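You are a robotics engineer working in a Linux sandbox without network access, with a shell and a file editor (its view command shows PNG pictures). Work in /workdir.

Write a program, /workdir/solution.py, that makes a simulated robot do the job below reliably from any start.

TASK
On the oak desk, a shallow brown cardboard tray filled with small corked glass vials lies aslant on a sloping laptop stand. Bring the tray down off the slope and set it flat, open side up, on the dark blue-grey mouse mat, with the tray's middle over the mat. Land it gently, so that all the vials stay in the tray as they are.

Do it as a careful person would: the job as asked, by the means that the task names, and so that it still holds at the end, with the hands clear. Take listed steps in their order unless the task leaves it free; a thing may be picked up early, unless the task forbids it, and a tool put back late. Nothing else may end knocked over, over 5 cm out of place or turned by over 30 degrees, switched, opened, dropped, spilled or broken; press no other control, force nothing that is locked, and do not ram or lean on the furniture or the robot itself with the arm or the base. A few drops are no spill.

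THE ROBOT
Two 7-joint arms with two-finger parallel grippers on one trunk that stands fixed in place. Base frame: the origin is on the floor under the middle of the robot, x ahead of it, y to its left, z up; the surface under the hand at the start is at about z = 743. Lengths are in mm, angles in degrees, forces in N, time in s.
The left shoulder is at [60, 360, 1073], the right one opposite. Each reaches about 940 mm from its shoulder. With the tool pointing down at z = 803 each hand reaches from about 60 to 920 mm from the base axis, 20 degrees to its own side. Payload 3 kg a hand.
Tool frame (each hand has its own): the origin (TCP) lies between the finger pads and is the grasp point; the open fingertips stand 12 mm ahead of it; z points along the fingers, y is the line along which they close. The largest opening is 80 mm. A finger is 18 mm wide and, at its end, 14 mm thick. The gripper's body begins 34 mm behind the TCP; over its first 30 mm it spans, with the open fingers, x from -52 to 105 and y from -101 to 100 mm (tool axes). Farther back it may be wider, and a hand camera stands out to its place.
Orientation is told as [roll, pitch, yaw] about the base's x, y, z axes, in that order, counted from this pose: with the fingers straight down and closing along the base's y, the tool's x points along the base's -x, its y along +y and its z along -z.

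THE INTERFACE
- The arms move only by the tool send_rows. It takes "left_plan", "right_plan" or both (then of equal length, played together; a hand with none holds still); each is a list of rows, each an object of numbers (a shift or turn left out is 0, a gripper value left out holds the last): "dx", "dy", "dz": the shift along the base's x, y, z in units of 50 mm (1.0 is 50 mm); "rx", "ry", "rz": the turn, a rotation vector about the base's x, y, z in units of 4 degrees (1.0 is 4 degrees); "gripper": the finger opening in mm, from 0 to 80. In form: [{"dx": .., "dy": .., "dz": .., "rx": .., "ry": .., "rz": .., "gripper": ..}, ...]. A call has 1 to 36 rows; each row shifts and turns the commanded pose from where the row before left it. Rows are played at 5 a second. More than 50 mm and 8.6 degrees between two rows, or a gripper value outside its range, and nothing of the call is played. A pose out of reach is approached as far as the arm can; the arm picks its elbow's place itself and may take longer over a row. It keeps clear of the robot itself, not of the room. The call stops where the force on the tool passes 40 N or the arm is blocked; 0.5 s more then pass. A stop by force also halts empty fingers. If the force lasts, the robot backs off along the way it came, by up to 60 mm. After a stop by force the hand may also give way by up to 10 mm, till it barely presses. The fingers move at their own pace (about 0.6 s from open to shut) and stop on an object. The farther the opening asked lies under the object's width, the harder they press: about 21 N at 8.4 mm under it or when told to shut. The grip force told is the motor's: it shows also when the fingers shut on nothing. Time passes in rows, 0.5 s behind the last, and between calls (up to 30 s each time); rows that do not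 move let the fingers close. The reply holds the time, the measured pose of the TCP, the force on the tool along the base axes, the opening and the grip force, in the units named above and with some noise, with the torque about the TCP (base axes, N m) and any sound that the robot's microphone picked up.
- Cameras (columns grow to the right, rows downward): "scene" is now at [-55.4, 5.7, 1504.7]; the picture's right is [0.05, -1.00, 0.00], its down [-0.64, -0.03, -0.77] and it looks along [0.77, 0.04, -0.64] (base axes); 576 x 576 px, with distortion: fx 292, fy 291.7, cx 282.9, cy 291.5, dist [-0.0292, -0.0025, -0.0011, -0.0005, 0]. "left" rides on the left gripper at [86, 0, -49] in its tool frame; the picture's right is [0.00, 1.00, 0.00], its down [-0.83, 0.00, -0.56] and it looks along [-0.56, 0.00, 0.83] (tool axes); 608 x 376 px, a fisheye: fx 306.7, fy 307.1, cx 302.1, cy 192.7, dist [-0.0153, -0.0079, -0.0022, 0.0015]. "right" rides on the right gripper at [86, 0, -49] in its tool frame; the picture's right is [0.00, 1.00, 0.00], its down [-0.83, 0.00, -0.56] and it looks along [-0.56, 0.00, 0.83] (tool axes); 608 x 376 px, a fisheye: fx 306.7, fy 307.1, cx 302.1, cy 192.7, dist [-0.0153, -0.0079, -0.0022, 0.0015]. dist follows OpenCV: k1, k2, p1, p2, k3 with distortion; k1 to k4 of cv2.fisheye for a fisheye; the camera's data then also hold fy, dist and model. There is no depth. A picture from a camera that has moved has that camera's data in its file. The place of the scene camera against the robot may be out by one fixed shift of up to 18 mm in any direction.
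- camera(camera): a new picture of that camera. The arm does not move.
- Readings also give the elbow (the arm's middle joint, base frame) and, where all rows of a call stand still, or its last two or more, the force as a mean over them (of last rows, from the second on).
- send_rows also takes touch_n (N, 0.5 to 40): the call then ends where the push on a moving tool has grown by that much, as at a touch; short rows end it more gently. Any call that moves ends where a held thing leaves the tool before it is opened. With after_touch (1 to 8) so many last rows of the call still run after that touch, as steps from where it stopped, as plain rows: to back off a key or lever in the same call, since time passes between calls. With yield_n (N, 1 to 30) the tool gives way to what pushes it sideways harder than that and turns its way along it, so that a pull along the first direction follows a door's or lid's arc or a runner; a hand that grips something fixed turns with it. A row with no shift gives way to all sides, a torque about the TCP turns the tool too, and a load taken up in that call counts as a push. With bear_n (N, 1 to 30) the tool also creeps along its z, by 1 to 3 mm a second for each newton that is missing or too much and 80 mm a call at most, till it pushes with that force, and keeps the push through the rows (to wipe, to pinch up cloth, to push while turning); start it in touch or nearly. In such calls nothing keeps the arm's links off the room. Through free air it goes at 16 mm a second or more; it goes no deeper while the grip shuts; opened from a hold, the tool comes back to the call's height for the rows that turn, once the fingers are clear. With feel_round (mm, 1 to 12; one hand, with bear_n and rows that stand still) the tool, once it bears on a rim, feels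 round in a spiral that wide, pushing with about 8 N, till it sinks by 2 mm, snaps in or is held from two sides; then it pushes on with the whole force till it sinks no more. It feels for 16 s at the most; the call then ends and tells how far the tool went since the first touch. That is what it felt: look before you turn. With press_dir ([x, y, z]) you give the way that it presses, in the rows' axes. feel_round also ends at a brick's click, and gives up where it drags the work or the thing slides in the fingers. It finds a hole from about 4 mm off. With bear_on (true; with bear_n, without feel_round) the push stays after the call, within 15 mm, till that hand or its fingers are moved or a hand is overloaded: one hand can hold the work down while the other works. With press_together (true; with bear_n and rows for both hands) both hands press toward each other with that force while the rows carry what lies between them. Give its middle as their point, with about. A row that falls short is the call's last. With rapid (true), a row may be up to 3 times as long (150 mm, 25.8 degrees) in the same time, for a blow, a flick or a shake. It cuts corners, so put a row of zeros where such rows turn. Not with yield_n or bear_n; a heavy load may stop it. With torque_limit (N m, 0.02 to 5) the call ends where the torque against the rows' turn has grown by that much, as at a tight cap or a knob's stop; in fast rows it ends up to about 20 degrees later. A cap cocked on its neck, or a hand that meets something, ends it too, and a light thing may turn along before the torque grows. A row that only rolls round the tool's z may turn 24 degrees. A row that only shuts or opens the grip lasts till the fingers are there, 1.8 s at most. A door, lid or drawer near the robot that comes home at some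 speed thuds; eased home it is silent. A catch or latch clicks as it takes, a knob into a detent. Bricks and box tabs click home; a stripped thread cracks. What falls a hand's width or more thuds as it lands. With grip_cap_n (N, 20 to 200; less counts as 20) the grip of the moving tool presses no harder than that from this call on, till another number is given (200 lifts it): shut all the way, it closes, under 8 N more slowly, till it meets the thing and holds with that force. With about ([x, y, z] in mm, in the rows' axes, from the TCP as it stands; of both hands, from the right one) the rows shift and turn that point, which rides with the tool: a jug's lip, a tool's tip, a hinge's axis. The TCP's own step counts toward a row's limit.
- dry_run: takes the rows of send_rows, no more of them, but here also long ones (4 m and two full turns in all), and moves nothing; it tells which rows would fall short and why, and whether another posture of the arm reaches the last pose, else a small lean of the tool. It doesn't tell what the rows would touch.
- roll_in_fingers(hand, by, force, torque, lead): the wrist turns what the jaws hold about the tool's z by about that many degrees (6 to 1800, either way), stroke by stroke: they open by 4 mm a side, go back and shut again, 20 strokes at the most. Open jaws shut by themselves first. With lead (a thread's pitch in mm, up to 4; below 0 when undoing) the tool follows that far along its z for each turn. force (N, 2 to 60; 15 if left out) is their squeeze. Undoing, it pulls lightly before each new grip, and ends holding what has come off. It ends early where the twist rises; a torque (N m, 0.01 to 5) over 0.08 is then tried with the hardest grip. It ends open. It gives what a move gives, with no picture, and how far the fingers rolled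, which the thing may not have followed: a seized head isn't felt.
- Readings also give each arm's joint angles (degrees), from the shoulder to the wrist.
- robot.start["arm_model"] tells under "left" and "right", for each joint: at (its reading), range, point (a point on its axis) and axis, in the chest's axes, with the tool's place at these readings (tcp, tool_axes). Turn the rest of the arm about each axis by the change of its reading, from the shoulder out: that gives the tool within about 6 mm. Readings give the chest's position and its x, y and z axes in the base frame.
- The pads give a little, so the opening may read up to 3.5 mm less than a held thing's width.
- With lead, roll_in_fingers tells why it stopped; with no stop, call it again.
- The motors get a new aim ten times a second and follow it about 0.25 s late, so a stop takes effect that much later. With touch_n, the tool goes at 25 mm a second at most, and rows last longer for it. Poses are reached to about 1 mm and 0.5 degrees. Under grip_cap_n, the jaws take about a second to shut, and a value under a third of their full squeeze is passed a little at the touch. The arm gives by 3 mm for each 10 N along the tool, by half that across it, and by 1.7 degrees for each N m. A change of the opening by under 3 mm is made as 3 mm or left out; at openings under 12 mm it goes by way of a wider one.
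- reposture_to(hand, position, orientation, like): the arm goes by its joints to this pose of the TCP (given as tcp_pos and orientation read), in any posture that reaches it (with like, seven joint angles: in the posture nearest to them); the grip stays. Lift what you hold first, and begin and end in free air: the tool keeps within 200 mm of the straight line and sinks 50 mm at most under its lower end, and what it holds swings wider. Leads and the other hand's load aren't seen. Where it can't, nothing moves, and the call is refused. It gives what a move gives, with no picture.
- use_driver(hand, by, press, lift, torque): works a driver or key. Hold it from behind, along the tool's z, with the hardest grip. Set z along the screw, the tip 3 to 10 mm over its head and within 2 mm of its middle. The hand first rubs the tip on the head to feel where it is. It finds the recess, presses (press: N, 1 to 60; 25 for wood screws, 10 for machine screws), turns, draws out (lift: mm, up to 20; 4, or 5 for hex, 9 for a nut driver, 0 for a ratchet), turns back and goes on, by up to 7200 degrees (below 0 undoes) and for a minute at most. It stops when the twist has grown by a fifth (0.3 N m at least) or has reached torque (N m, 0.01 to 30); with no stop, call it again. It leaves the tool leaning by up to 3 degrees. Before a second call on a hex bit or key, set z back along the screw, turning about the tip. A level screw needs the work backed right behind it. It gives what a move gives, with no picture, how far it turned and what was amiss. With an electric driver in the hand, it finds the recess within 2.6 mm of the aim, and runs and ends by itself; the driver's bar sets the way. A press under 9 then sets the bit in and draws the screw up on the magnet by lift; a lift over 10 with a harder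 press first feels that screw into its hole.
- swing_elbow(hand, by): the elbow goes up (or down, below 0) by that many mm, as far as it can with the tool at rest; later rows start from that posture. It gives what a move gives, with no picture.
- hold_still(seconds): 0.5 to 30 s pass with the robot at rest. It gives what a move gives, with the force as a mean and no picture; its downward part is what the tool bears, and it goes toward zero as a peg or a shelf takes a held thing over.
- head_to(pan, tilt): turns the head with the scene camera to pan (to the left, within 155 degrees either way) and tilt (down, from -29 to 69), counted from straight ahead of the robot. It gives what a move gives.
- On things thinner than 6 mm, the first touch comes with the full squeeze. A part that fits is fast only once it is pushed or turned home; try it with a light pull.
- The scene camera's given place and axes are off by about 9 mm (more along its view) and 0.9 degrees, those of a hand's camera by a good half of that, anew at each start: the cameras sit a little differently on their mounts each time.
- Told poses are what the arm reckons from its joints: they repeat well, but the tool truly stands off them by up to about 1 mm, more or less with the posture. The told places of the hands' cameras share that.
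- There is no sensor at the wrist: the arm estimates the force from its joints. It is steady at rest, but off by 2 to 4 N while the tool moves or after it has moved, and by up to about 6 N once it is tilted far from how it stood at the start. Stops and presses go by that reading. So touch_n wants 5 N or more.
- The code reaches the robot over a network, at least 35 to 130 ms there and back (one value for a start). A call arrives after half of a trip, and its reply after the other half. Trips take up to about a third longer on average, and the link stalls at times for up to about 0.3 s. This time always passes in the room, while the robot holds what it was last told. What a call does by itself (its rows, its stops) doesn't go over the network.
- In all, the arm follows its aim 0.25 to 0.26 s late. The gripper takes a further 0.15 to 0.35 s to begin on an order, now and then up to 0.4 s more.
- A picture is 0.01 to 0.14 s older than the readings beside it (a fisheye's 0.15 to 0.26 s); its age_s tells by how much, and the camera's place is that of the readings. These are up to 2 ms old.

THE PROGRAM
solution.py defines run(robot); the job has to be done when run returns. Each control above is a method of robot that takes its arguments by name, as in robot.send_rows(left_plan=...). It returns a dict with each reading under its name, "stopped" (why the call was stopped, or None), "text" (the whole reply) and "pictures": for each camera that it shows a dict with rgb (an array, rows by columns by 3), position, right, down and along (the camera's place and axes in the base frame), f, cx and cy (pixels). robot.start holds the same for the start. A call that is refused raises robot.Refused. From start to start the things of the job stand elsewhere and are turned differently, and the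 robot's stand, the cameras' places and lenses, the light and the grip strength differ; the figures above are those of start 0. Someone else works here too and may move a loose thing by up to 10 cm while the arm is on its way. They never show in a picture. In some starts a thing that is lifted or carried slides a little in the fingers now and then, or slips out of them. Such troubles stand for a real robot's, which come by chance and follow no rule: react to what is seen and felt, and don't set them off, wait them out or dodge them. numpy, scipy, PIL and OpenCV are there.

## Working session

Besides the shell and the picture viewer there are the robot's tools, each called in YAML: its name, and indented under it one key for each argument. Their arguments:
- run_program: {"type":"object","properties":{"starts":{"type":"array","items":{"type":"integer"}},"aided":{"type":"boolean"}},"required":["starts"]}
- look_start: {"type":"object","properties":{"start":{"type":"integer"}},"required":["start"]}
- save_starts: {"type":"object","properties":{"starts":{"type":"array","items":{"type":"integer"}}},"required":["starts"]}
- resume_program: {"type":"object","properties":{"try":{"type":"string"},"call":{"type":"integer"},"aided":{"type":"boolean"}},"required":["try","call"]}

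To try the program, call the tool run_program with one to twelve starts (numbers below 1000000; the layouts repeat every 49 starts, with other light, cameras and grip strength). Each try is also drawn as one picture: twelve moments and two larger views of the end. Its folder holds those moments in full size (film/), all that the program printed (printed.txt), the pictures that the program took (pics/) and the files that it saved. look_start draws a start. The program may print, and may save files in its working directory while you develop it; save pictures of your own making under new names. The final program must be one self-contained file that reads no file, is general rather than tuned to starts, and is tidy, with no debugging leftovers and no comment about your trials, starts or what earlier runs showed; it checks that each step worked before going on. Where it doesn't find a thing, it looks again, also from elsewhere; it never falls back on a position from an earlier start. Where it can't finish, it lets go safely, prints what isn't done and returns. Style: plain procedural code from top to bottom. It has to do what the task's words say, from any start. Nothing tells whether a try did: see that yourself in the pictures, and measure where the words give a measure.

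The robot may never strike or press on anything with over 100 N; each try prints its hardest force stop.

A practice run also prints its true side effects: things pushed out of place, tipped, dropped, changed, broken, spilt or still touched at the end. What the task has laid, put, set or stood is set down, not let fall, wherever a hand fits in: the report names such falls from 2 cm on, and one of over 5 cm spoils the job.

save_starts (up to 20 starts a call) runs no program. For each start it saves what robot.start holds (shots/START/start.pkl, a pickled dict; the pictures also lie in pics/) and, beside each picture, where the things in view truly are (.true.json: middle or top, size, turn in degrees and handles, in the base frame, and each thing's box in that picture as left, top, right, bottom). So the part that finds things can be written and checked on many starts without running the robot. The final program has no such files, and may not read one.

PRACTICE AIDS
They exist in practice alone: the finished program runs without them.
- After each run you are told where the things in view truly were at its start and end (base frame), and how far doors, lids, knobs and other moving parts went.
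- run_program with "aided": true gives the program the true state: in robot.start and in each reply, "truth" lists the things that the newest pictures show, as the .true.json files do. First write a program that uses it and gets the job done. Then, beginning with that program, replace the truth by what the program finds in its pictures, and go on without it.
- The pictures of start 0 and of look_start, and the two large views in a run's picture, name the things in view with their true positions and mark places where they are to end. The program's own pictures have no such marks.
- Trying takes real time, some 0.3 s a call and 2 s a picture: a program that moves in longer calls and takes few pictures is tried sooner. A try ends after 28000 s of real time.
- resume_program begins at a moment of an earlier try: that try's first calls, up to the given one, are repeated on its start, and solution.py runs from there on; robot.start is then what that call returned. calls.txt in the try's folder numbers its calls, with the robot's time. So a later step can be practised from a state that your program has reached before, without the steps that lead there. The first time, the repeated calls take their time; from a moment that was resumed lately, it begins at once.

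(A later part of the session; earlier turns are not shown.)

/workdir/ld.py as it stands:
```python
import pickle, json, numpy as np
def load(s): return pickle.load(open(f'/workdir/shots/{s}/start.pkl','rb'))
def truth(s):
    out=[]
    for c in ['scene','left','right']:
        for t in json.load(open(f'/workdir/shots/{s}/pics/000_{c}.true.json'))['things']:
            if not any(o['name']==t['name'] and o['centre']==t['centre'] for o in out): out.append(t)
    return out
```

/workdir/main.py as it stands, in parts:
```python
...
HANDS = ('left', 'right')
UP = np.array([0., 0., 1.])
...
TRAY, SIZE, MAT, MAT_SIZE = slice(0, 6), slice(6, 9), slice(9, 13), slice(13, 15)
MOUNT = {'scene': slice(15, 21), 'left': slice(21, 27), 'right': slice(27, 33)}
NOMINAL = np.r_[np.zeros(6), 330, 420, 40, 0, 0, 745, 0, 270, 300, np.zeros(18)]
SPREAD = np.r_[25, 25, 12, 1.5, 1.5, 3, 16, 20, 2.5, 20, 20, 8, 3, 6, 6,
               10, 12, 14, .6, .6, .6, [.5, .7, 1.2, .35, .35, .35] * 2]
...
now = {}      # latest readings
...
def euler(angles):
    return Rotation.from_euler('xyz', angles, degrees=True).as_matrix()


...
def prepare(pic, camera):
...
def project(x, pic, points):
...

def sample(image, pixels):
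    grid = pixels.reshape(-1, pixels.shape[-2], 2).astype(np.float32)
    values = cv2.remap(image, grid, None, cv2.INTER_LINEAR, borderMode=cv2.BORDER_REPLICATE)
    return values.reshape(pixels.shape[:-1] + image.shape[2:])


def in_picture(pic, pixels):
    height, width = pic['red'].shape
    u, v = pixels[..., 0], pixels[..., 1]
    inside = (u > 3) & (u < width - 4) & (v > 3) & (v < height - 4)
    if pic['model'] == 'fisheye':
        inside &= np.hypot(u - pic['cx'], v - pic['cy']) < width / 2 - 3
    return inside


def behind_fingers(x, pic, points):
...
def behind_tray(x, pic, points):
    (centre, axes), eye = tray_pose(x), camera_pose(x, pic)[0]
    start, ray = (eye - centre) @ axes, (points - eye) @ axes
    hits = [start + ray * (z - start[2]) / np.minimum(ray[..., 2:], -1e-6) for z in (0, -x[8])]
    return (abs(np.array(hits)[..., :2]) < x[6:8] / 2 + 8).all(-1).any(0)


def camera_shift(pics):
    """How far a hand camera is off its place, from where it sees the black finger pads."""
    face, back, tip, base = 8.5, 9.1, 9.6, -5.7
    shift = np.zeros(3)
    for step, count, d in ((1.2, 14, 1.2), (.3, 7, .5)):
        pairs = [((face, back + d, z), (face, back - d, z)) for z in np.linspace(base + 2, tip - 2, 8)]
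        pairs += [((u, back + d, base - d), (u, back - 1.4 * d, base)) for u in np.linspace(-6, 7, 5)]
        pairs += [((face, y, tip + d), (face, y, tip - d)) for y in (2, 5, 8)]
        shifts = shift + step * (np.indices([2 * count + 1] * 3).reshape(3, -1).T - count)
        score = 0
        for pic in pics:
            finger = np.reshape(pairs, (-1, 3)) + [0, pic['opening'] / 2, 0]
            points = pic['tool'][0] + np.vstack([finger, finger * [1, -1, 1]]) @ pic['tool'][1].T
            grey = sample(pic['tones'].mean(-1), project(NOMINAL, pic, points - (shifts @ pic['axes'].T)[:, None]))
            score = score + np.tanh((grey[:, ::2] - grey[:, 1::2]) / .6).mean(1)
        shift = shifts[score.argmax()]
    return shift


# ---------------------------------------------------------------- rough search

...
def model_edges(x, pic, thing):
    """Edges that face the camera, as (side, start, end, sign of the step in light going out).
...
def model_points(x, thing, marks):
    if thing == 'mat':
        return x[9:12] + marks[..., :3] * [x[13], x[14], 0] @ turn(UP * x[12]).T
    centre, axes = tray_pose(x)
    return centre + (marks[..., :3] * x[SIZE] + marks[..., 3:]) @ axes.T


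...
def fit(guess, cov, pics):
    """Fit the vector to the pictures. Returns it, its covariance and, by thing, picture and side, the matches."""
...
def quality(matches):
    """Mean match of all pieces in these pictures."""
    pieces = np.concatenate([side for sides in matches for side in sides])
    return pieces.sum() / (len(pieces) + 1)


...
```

View /workdir/runs/011_start157/film.png

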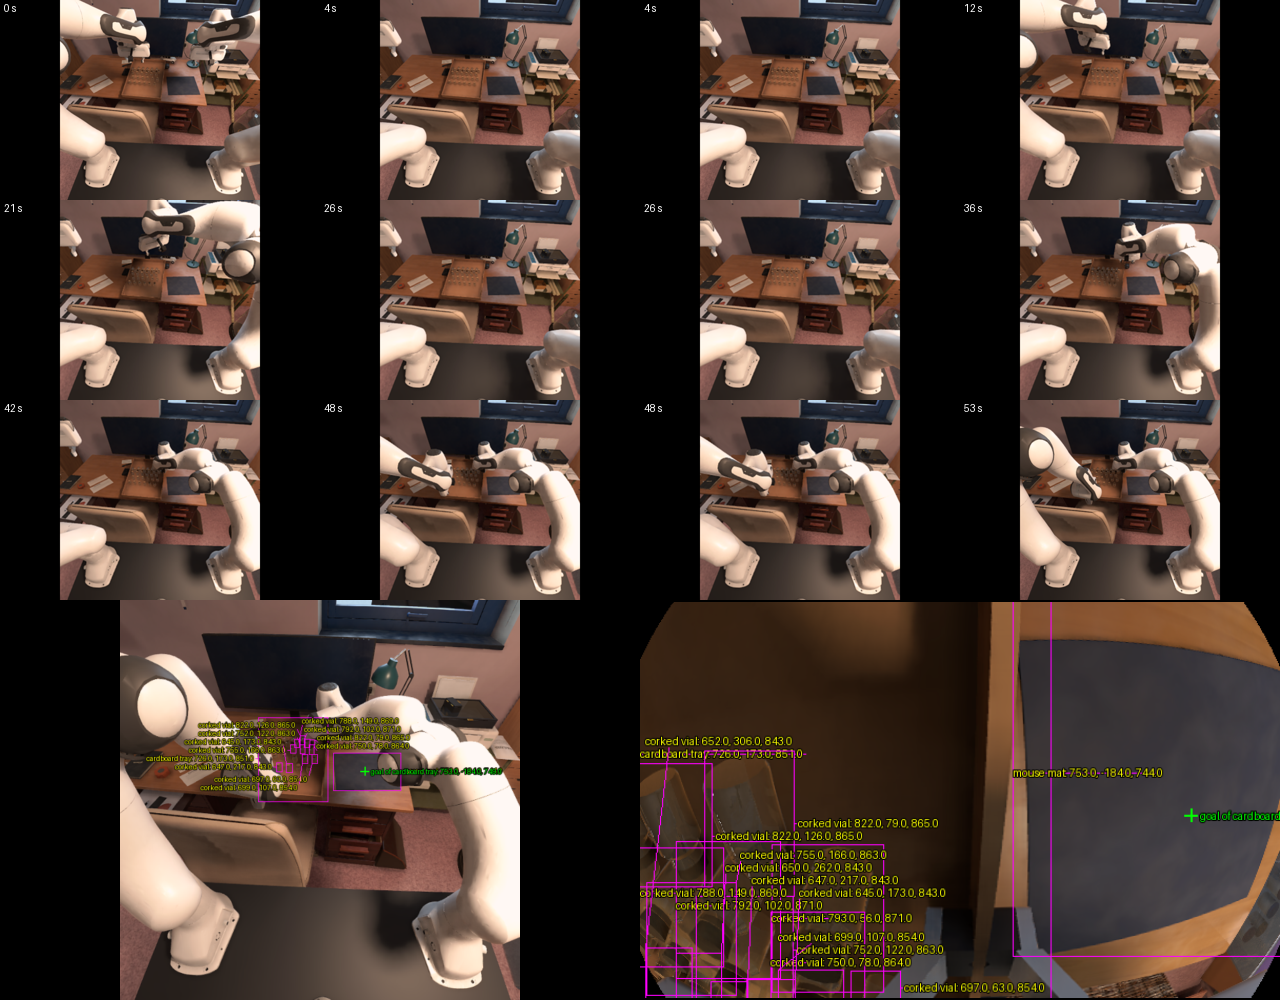

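```bash
cd /workdir && cat > dv.py <<'E'
import sys,pickle,glob,time; sys.path.insert(0,'/workdir')
import main; from main import *
from PIL import Image
cv2.setNumThreads(1)
np.set_printoptions(precision=1,suppress=True,linewidth=200)
def prep(p):
    c=p.get('cam',p.get('camera')); q=prepare(p,'scene'); q['camera']=c; return q
def log(r):
    L=pickle.load(open('/workdir/runs/'+r+'/log.pkl','rb'))
    return [prep(p) for p in L if 'rgb' in p]
def from_truth(tr,x=None):
    tr={t['name']:t for t in tr}; x=NOMINAL.copy() if x is None else x.copy(); t=tr['cardboard tray']; m=tr.get('mouse mat')
    x[3:6]=10.2 if t['tilt']>5 else 0,0,t['yaw']; x[SIZE]=t['size']; x[:3]=t['centre']+euler(x[3:6])[:,2]*x[8]/2
    if m: x[MAT]=*(m['centre']+UP*1.5),m['yaw']; x[MAT_SIZE]=m['size'][:2]
    return x
def draw(x,pic,scale=2):
    im=cv2.resize((255*(pic['rgb']/255.)**.6).astype(np.uint8),None,fx=scale,fy=scale,interpolation=cv2.INTER_CUBIC)
    for t in ('tray','mat'):
        for side,a,b,sg in model_edges(x,pic,t):
            P=model_points(x,t,a+np.linspace(0,1,50)[:,None]*(b-a)); ok=in_picture(pic,project(x,pic,P))&~behind_fingers(x,pic,P)
            if t=='mat': ok&=~behind_tray(x,pic,P)
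            col=(255,255,0) if t=='mat' else [[(255,0,0),(0,255,0)],[(255,0,255),(0,255,255)]][int(a[2]<0)][int(abs(a[3:5]).sum()>0)]
            for p in project(x,pic,P)[ok]: cv2.circle(im,tuple(np.rint((p+.5)*scale-.5).astype(int).tolist()),1,col,-1)
    if 'tool' in pic:
        g=pic['opening']/2
        for s in (1,-1):
            for q in ((8.5,g+9.1,9.6),(8.5,g+9.1,-5.7),(8.5,g,9.6)):
                p=project(x,pic,pic['tool'][0]+pic['tool'][1]@(np.array(q)*[1,s,1])); cv2.circle(im,tuple(np.rint((p+.5)*scale-.5).astype(int).tolist()),3,(255,128,0),-1)
    return im
def show(ims,nc=2):
    h=max(i.shape[0] for i in ims); w=max(i.shape[1] for i in ims); W=np.zeros((h*((len(ims)+nc-1)//nc),w*nc,3),np.uint8)
    for k,i in enumerate(ims): W[h*(k//nc):h*(k//nc)+i.shape[0],w*(k%nc):w*(k%nc)+i.shape[1]]=i
    Image.fromarray(W).save('/tmp/a.png')
E
cat > /tmp/t.py <<'E'
from dv import *
L=log('011_start157'); xe=pickle.load(open('runs/011_start157/log.pkl','rb'))[-1]['x']
xt=from_truth(L[0]['truth'])
for p in L:
    if p['camera']!='scene': print(p['camera'],p['opening'],camera_shift([p]))
print('after survey',L[3]['x'][15:]); print('end',xe[15:])
x0=xt.copy(); x0[15:]=L[3]['x'][15:]*np.r_[np.zeros(6),[1,1,1,0,0,0]*2]; S=SPREAD.copy(); S[:15]=.5; S[21:24]=S[27:30]=3
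x,c,m=fit(x0,np.diag(S**2),L[:5]); print('truth-fixed',x[15:],(x-xt)[:15],[round(quality([s]),2) for s in m['tray']])
show([draw(L[4]['x'],L[3],1.3),draw(L[5]['x'],L[4],1.3),draw(L[6]['x'],L[5],1.3),draw(xe,L[6],1.3)])
E
PYTHONPATH=. python /tmp/t.py
```

```text
Traceback (most recent call last):
  File "/tmp/t.py", line 1, in <module>
    from dv import *
  File "/workdir/dv.py", line 2, in <module>
    import main; from main import *
    ^^^^^^^^^^^
  File "/workdir/main.py", line 9, in <module>
    import cv2
ModuleNotFoundError: No module named 'cv2'
```

View /tmp/a.png

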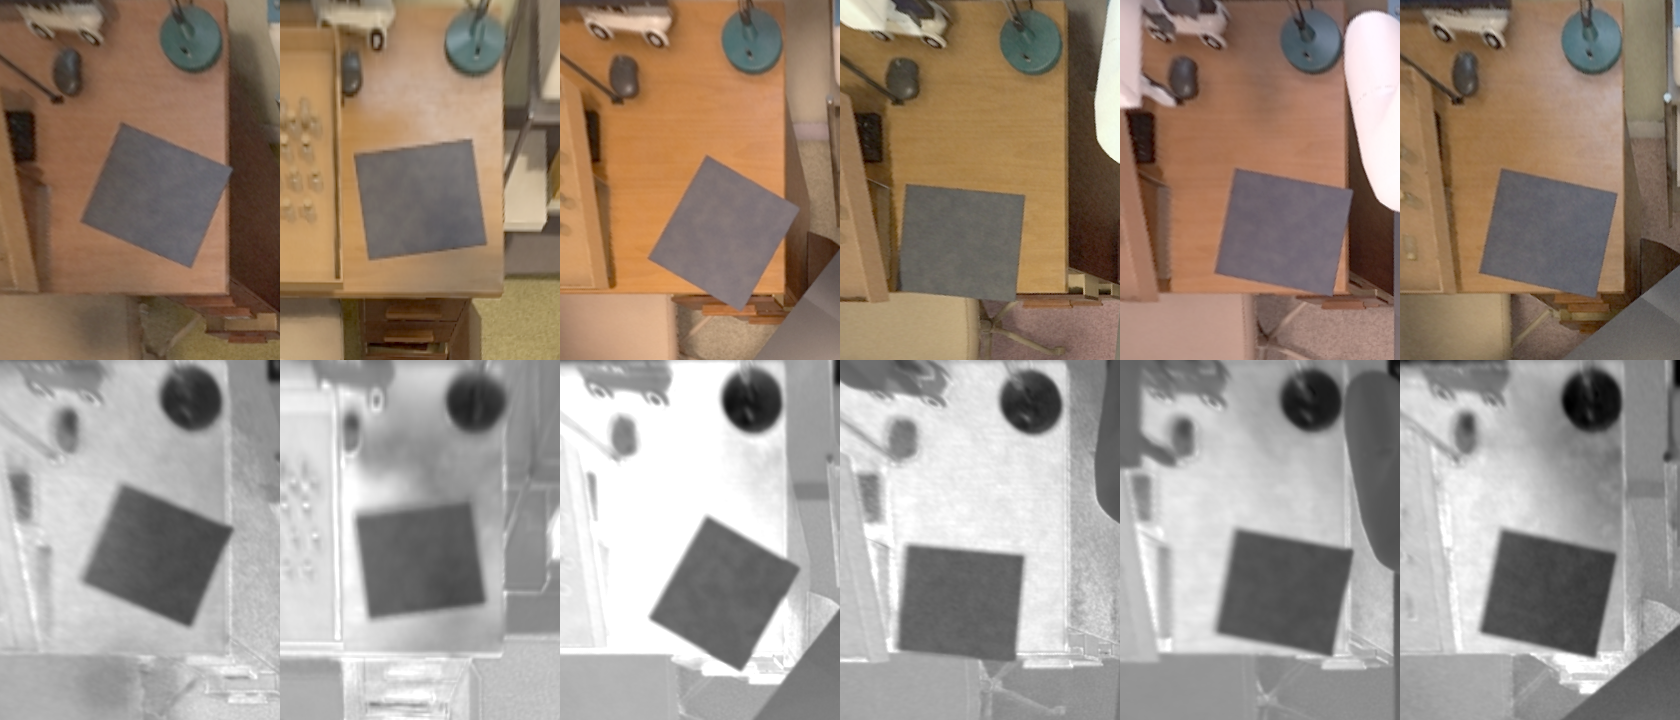

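```bash
cd /workdir && cp /tmp/t.py t7.py && python t7.py
```

```text
left 80.0 [-3.6 -3.  -5.4]
right 80.0 [-12.9  -3.9 -12.3]
right 80.0 [-7.2 -0.6 -3.3]
right 14.0 [-7.2  0.6 -3.9]
left 80.0 [-3.9 -2.7 -6. ]
left 13.8 [-3.6 -2.7 -5.7]
after survey [ -1.   15.  -34.6  -0.3  -0.1   0.2  -9.4  -6.4 -12.9  -0.3  -0.2   0.2 -12.7  -3.7 -12.6  -0.2   0.5  -0.3]
end [ -1.9  13.9 -22.4   0.2  -0.1  -0.2  -9.2  -5.9 -12.   -1.   -0.   -0.1 -11.8  -2.8 -10.5  -0.8   0.4  -0.9]
truth-fixed [ -7.5   8.5 -23.5  -0.3   0.    0.4  -4.4  -4.7  -7.9  -0.5  -0.3   0.3  -6.9   0.2  -5.   -0.3  -0.1  -0.5] [-0.7  0.4  0.3  0.1 -0.2 -0.1  0.   0.2 -0.1  0.1 -0.5 -0.2 -0.3 -0.8 -0.5] [np.float64(0.76), np.float64(0.74), np.float64(0.66), np.float64(0.63), np.float64(0.83)]
```

View /tmp/a.png

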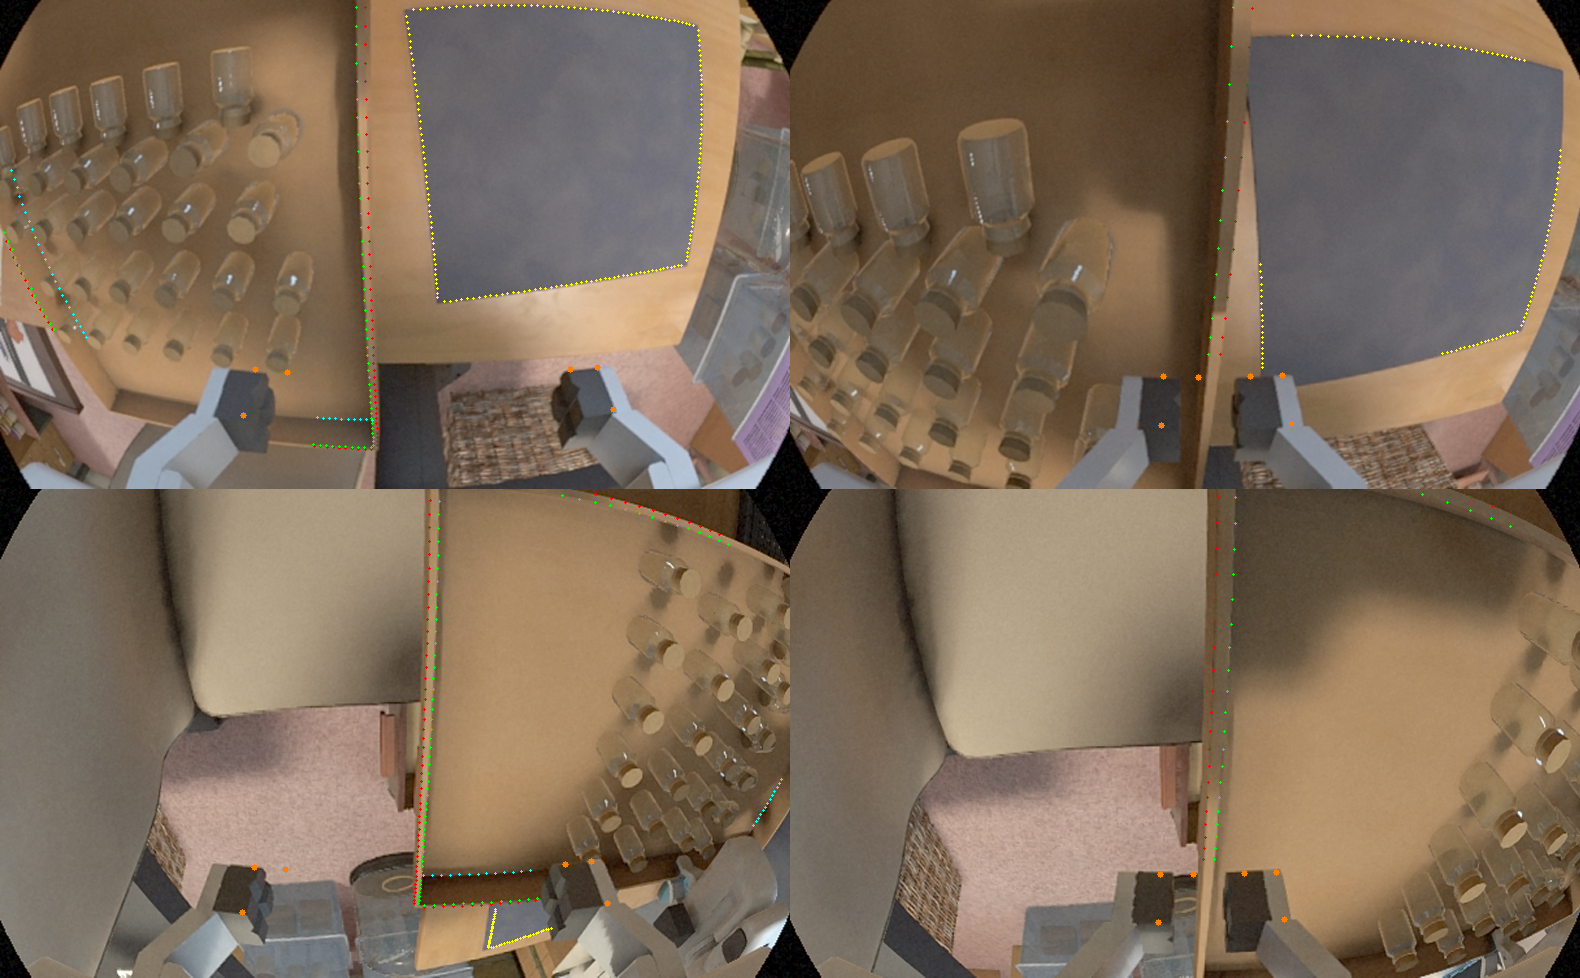

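```bash
cd /workdir && cat > t7.py <<'E'
from dv import *
L=log('011_start157'); st=pickle.load(open('runs/011_start157/log.pkl','rb'))[-1]['start']
now.update(st); P=[prepare(st['pictures'][h],h) for h in HANDS]+[L[1],L[2]]
ims=[]
for p in P:
    x=NOMINAL.copy(); x[:3]=9999; x[9:12]=9999; s=camera_shift([p]); x[MOUNT[p['camera']]][:3]=s; print(p['opening'],s)
    ims.append(draw(x,p,1.3)[330:])
show(ims)
E
python t7.py
```

```text
80.0 [ -9.6  -6.3 -14.4]
80.0 [-12.9  -3.9 -12. ]
80.0 [-3.6 -3.  -5.4]
80.0 [-12.9  -3.9 -12.3]
```

View /tmp/a.png

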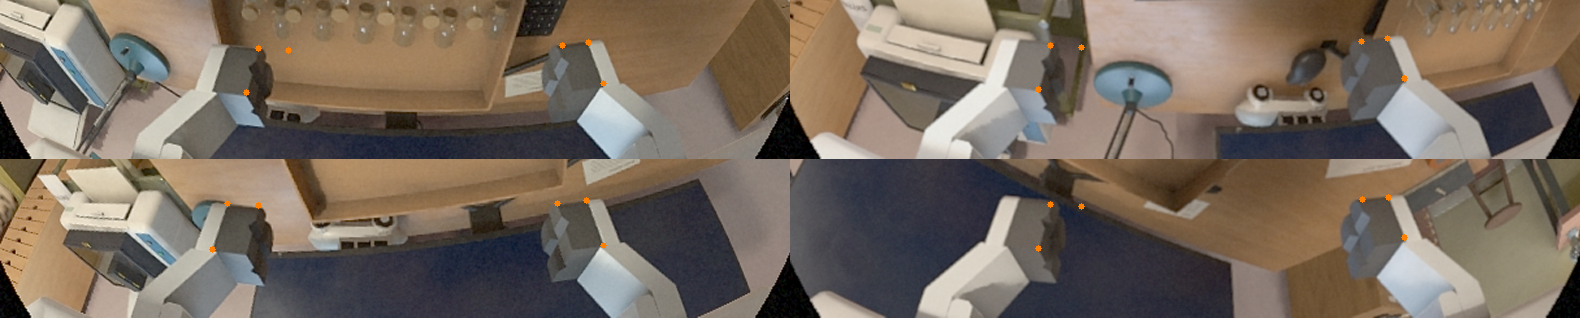

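```bash
cd /workdir && python - <<'E'
s=open('main.py').read()
a=s.index("def camera_shift"); b=s.index("# ---------------------------------------------------------------- rough search")
s=s[:a]+'''def on_fingers(pic, shifts, spots):
    """Brightness at these spots (out from the pad's face, along the finger) of both fingers, for each camera shift."""
    spots = np.array([(8.5, side * (pic['opening'] / 2 + y), z) for side in (1, -1) for y, z in spots])
    points = pic['tool'][0] + spots @ pic['tool'][1].T - (shifts @ pic['axes'].T)[:, None]
    return sample(pic['tones'].mean(-1), project(NOMINAL, pic, points)).reshape(len(shifts), 2, -1)


def camera_shift(pics):
    """How far a hand camera is off its place, from where it sees the white fingers and their black pads."""
    shift = np.zeros(3)
    for step, count, d in ((1.2, 15, 1.2), (.3, 6, .5)):
        along = np.linspace(-5.5 + d, 9.2 - d, 6)
        pad = [(y, z) for y in (2, 5, 9.1 - d) for z in along]
        white = [(y, z) for y in (9.1 + d, 14.2 - d) for z in along]
        white += [(y + .62 * k, -6.3 - k) for y in (8.4 + d, 15.6 - d) for k in (1, 4, 7)]
        shifts = shift + step * (np.indices([2 * count + 1] * 3).reshape(3, -1).T - count)
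        score = 0
        for pic in pics:
            light, dark = on_fingers(pic, shifts, white), on_fingers(pic, shifts, pad)
            score = score + (light.mean(2) - dark.mean(2) - 2 * light.std(2) - 2 * dark.std(2)).sum(1)
        shift = shifts[score.argmax()]
    return shift


'''+s[b:]
open('main.py','w').write(s)
E
cat > t8.py <<'E'
from dv import *
import ld,os
from multiprocessing import Pool
def one(r):
    L=log(r); o=r; D=[]
    for h in HANDS:
        P=[p for p in L if p['camera']==h and p['opening']>70]
        if not P: continue
        S=np.array([camera_shift([p]) for p in P]); m=camera_shift(P); D+=list(S-m)
        o+=' %s n%d %s max %s'%(h[0],len(P),m,abs(S-m).max(0))
        if os.path.exists(f'runs/{r}/x.pkl'): o+=' d%s'%(m-pickle.load(open(f'runs/{r}/x.pkl','rb'))[MOUNT[h]][:3])
    return o
def two(s):
    st=ld.load(s); now.update(st); return [camera_shift([prepare(st['pictures'][h],h)]) for h in HANDS]
with Pool(2) as P:
    print('\n'.join(P.map(one,[r[5:] for r in sorted(glob.glob('runs/009*')+glob.glob('runs/01*'))])))
    S=np.array(P.map(two,list(range(52))+[55,56,59,98])).reshape(-1,3); print(S.mean(0),S.std(0),S.min(0),S.max(0))
E
OMP_NUM_THREADS=1 python t8.py
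```

```text
009_start10 l n4 [ 1.8  0.3 -3.9] max [0.  0.3 0.3] d[0.2 0.6 0.2] r n3 [-4.2 -2.7 -3.3] max [0.6 0.  0.3] d[ 0.1 -0.7  0.5]
009_start20 l n3 [ 1.8 -2.4 -0.3] max [0.3 0.3 0.3] d[ 0.1 -0.1  1. ] r n3 [-1.5 -0.3 -1.2] max [0.3 0.3 0.6] d[-0.3  0.4  0.2]
009_start46 l n4 [ 3.  -2.1  4.8] max [0.3 0.3 0.6] d[-0.1 -0.5  0.5] r n3 [-1.5  0.   0.3] max [0.3 0.3 0.3] d[ 0.3 -0.4  0.9]
010_start10 l n3 [ 1.8  0.  -3.6] max [0.3 0.3 0.3] d[-0.2  1.3  0.6] r n3 [-4.2 -2.7 -3.3] max [0.6 0.  0.6] d[-0.3 -0.3  0.6]
010_start11 l n4 [2.4 1.2 5.7] max [0.6 0.3 0.9] d[-0.4  0.9  1.4] r n3 [-5.4  1.2  0.6] max [0.3 0.3 0.3] d[ 0.3 -1.   0.2]
010_start19 l n3 [ 6.6 -1.8 12. ] max [0.3 0.3 0.3] d[-0.7  0.1  2.4] r n3 [-4.5 -3.3 -6.6] max [0.3 0.3 0.6] d[-0.1 -0.2  2.5]
010_start23 l n3 [ 3.   0.6 -0.3] max [0.3 0.3 0. ] d[-0.3 -1.   2.2] r n3 [-1.5  1.2 -4.2] max [0.  0.3 0.3] d[0.2 0.5 0.5]
010_start33 l n3 [ 1.8 -3.9 10.8] max [0.3 0.3 0. ] d[-0.  -0.3  1.2] r n3 [-4.8  1.8  9.3] max [0.  0.3 0.3] d[-0.3 -0.3  1.7]
010_start9 l n3 [ -7.5  -0.9 -11.4] max [0.  0.3 0.3] d[ 0.1 -0.2  1.9] r n3 [ 4.5 -3.6  0.6] max [0.3 0.3 0. ] d[-0.1 -1.2  1.8]
011_start147 l n3 [-0.3  0.9 -6.3] max [0.  0.3 0.3] r n2 [ -4.8  -0.6 -10.8] max [0.3 0.3 0. ]
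011_start157 l n2 [-3.9 -3.3 -5.1] max [0.  0.3 0. ] r n2 [-7.2 -0.6 -3. ] max [0.3 0.3 0.3]
011_start180 l n2 [-0.6  2.1  3.3] max [0.3 0.3 0.3] r n2 [-11.1   2.4  -0.6] max [0.  0.3 0. ]
011_start193 l n3 [ 0.3 -0.9 -3.3] max [0.3 0.3 0.3] r n2 [-2.1  3.3  6.9] max [0.3 0.3 0.3]
[-0.3  0.   0.1] [3.1 3.  6.3] [ -7.5  -6.6 -18.9] [ 6.9  8.4 18.3]
```

```bash
cd /workdir && python - <<'E'
s=open('main.py').read()
s=s.replace("for step, count, d in ((1.2, 15, 1.2), (.3, 6, .5)):","for step, count, d in ((1.2, np.array([13, 13, 23]), 1.2), (.3, np.array([5, 5, 8]), .5)):")
s=s.replace("np.indices([2 * count + 1] * 3)","np.indices(2 * count + 1)")
open('main.py','w').write(s)
E
cat > t8.py <<'E'
from dv import *
import ld,os
from multiprocessing import Pool
def one(r):
    L=log(r); xt=from_truth(L[0]['truth']); n=[i for i,p in enumerate(L) if p.get('opening',80)<20][0]+1
    x0=xt.copy()
    for h in HANDS: x0[MOUNT[h]][:3]=camera_shift([p for p in L if p['camera']==h and p['opening']>70][:2])
    S=SPREAD.copy(); S[:15]=.4; S[21:24]=S[27:30]=3
    x,c,m=fit(x0,np.diag(S**2),L[:n]); return (x-x0)[21:].reshape(2,6)
with Pool(2) as P:
    D=np.array(P.map(one,[r[5:] for r in sorted(glob.glob('runs/009*')+glob.glob('runs/01*'))])).reshape(-1,6); np.set_printoptions(precision=2); print(D.mean(0),D.std(0))
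V=[]
for s in range(49):
    tr=ld.truth(s); t=[t for t in tr if t['name']=='cardboard tray'][0]; T=euler([10.2,0,t['yaw']])
    v=[((np.array(q['centre'])-t['centre'])@T,q['tilt']) for q in tr if q['name']=='corked vial']
    near=[(int(t['size'][0]/2-p[0]),int(p[1]),'S' if k<30 else 'L') for p,k in v if t['size'][0]/2-p[0]<(47 if k<30 else 42)]
    if near: print(s,near,end='; ')
E
OMP_NUM_THREADS=1 python t8.py
```

```text
multiprocessing.pool.RemoteTraceback: 
"""
Traceback (most recent call last):
  File "/workdir/t8.py", line 7, in one
    for h in HANDS: x0[MOUNT[h]][:3]=camera_shift([p for p in L if p['camera']==h and p['opening']>70][:2])
                                     ~~~~~~~~~~~~^^^^^^^^^^^^^^^^^^^^^^^^^^^^^^^^^^^^^^^^^^^^^^^^^^^^^^^^^^
  File "/workdir/main.py", line 169, in camera_shift
    light, dark = on_fingers(pic, shifts, white), on_fingers(pic, shifts, pad)
                  ~~~~~~~~~~^^^^^^^^^^^^^^^^^^^^
  File "/workdir/main.py", line 155, in on_fingers
    return sample(pic['tones'].mean(-1), project(NOMINAL, pic, points)).reshape(len(shifts), 2, -1)
           ~~~~~~^^^^^^^^^^^^^^^^^^^^^^^^^^^^^^^^^^^^^^^^^^^^^^^^^^^^^^
  File "/workdir/main.py", line 122, in sample
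    values = cv2.remap(image, grid, None, cv2.INTER_LINEAR, borderMode=cv2.BORDER_REPLICATE)
cv2.error: OpenCV(4.12.0) /io/opencv/modules/imgproc/src/imgwarp.cpp:1713: error: (-215:Assertion failed) dst.cols < SHRT_MAX && dst.rows < SHRT_MAX && src.cols < SHRT_MAX && src.rows < SHRT_MAX in function 'remap'

"""

The above exception was the direct cause of the following exception:

Traceback (most recent call last):
  File "/workdir/t8.py", line 11, in <module>
    D=np.array(P.map(one,[r[5:] for r in sorted(glob.glob('runs/009*')+glob.glob('runs/01*'))])).reshape(-1,6); np.set_printoptions(precision=2); print(D.mean(0),D.std(0))
               ~~~~~^^^^^^^^^^^^^^^^^^^^^^^^^^^^^^^^^^^^^^^^^^^^^^^^^^^^^^^^^^^^^^^^^^^^^^^^^^^
cv2.error: OpenCV(4.12.0) /io/opencv/modules/imgproc/src/imgwarp.cpp:1713: error: (-215:Assertion failed) dst.cols < SHRT_MAX && dst.rows < SHRT_MAX && src.cols < SHRT_MAX && src.rows < SHRT_MAX in function 'remap'
```

```bash
cd /workdir && python - <<'E'
s=open('main.py').read()
a=s.index("def sample("); b=s.index("def in_picture")
s=s[:a]+'''def sample(image, pixels):
    count = pixels.size // 2
    grid = np.resize(pixels.astype(np.float32), (count // 1024 + 1, 1024, 2))
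    values = cv2.remap(image, grid, None, cv2.INTER_LINEAR, borderMode=cv2.BORDER_REPLICATE)
    return values.reshape(-1, *image.shape[2:])[:count].reshape(pixels.shape[:-1] + image.shape[2:])


'''+s[b:]
open('main.py','w').write(s)
E
OMP_NUM_THREADS=1 python t8.py 2>&1 | tail -5
```

```text
[ 0.37  0.15 -1.4  -0.17 -0.03 -0.06] [0.63 0.77 0.57 0.34 0.24 0.34]
5 [(46, 74, 'S')]; 18 [(45, 67, 'S')]; 27 [(38, 38, 'L')]; 34 [(46, 77, 'S')]; 36 [(30, 29, 'L')]; 47 [(44, 71, 'S')]; 48 [(33, -57, 'L')]; 
```

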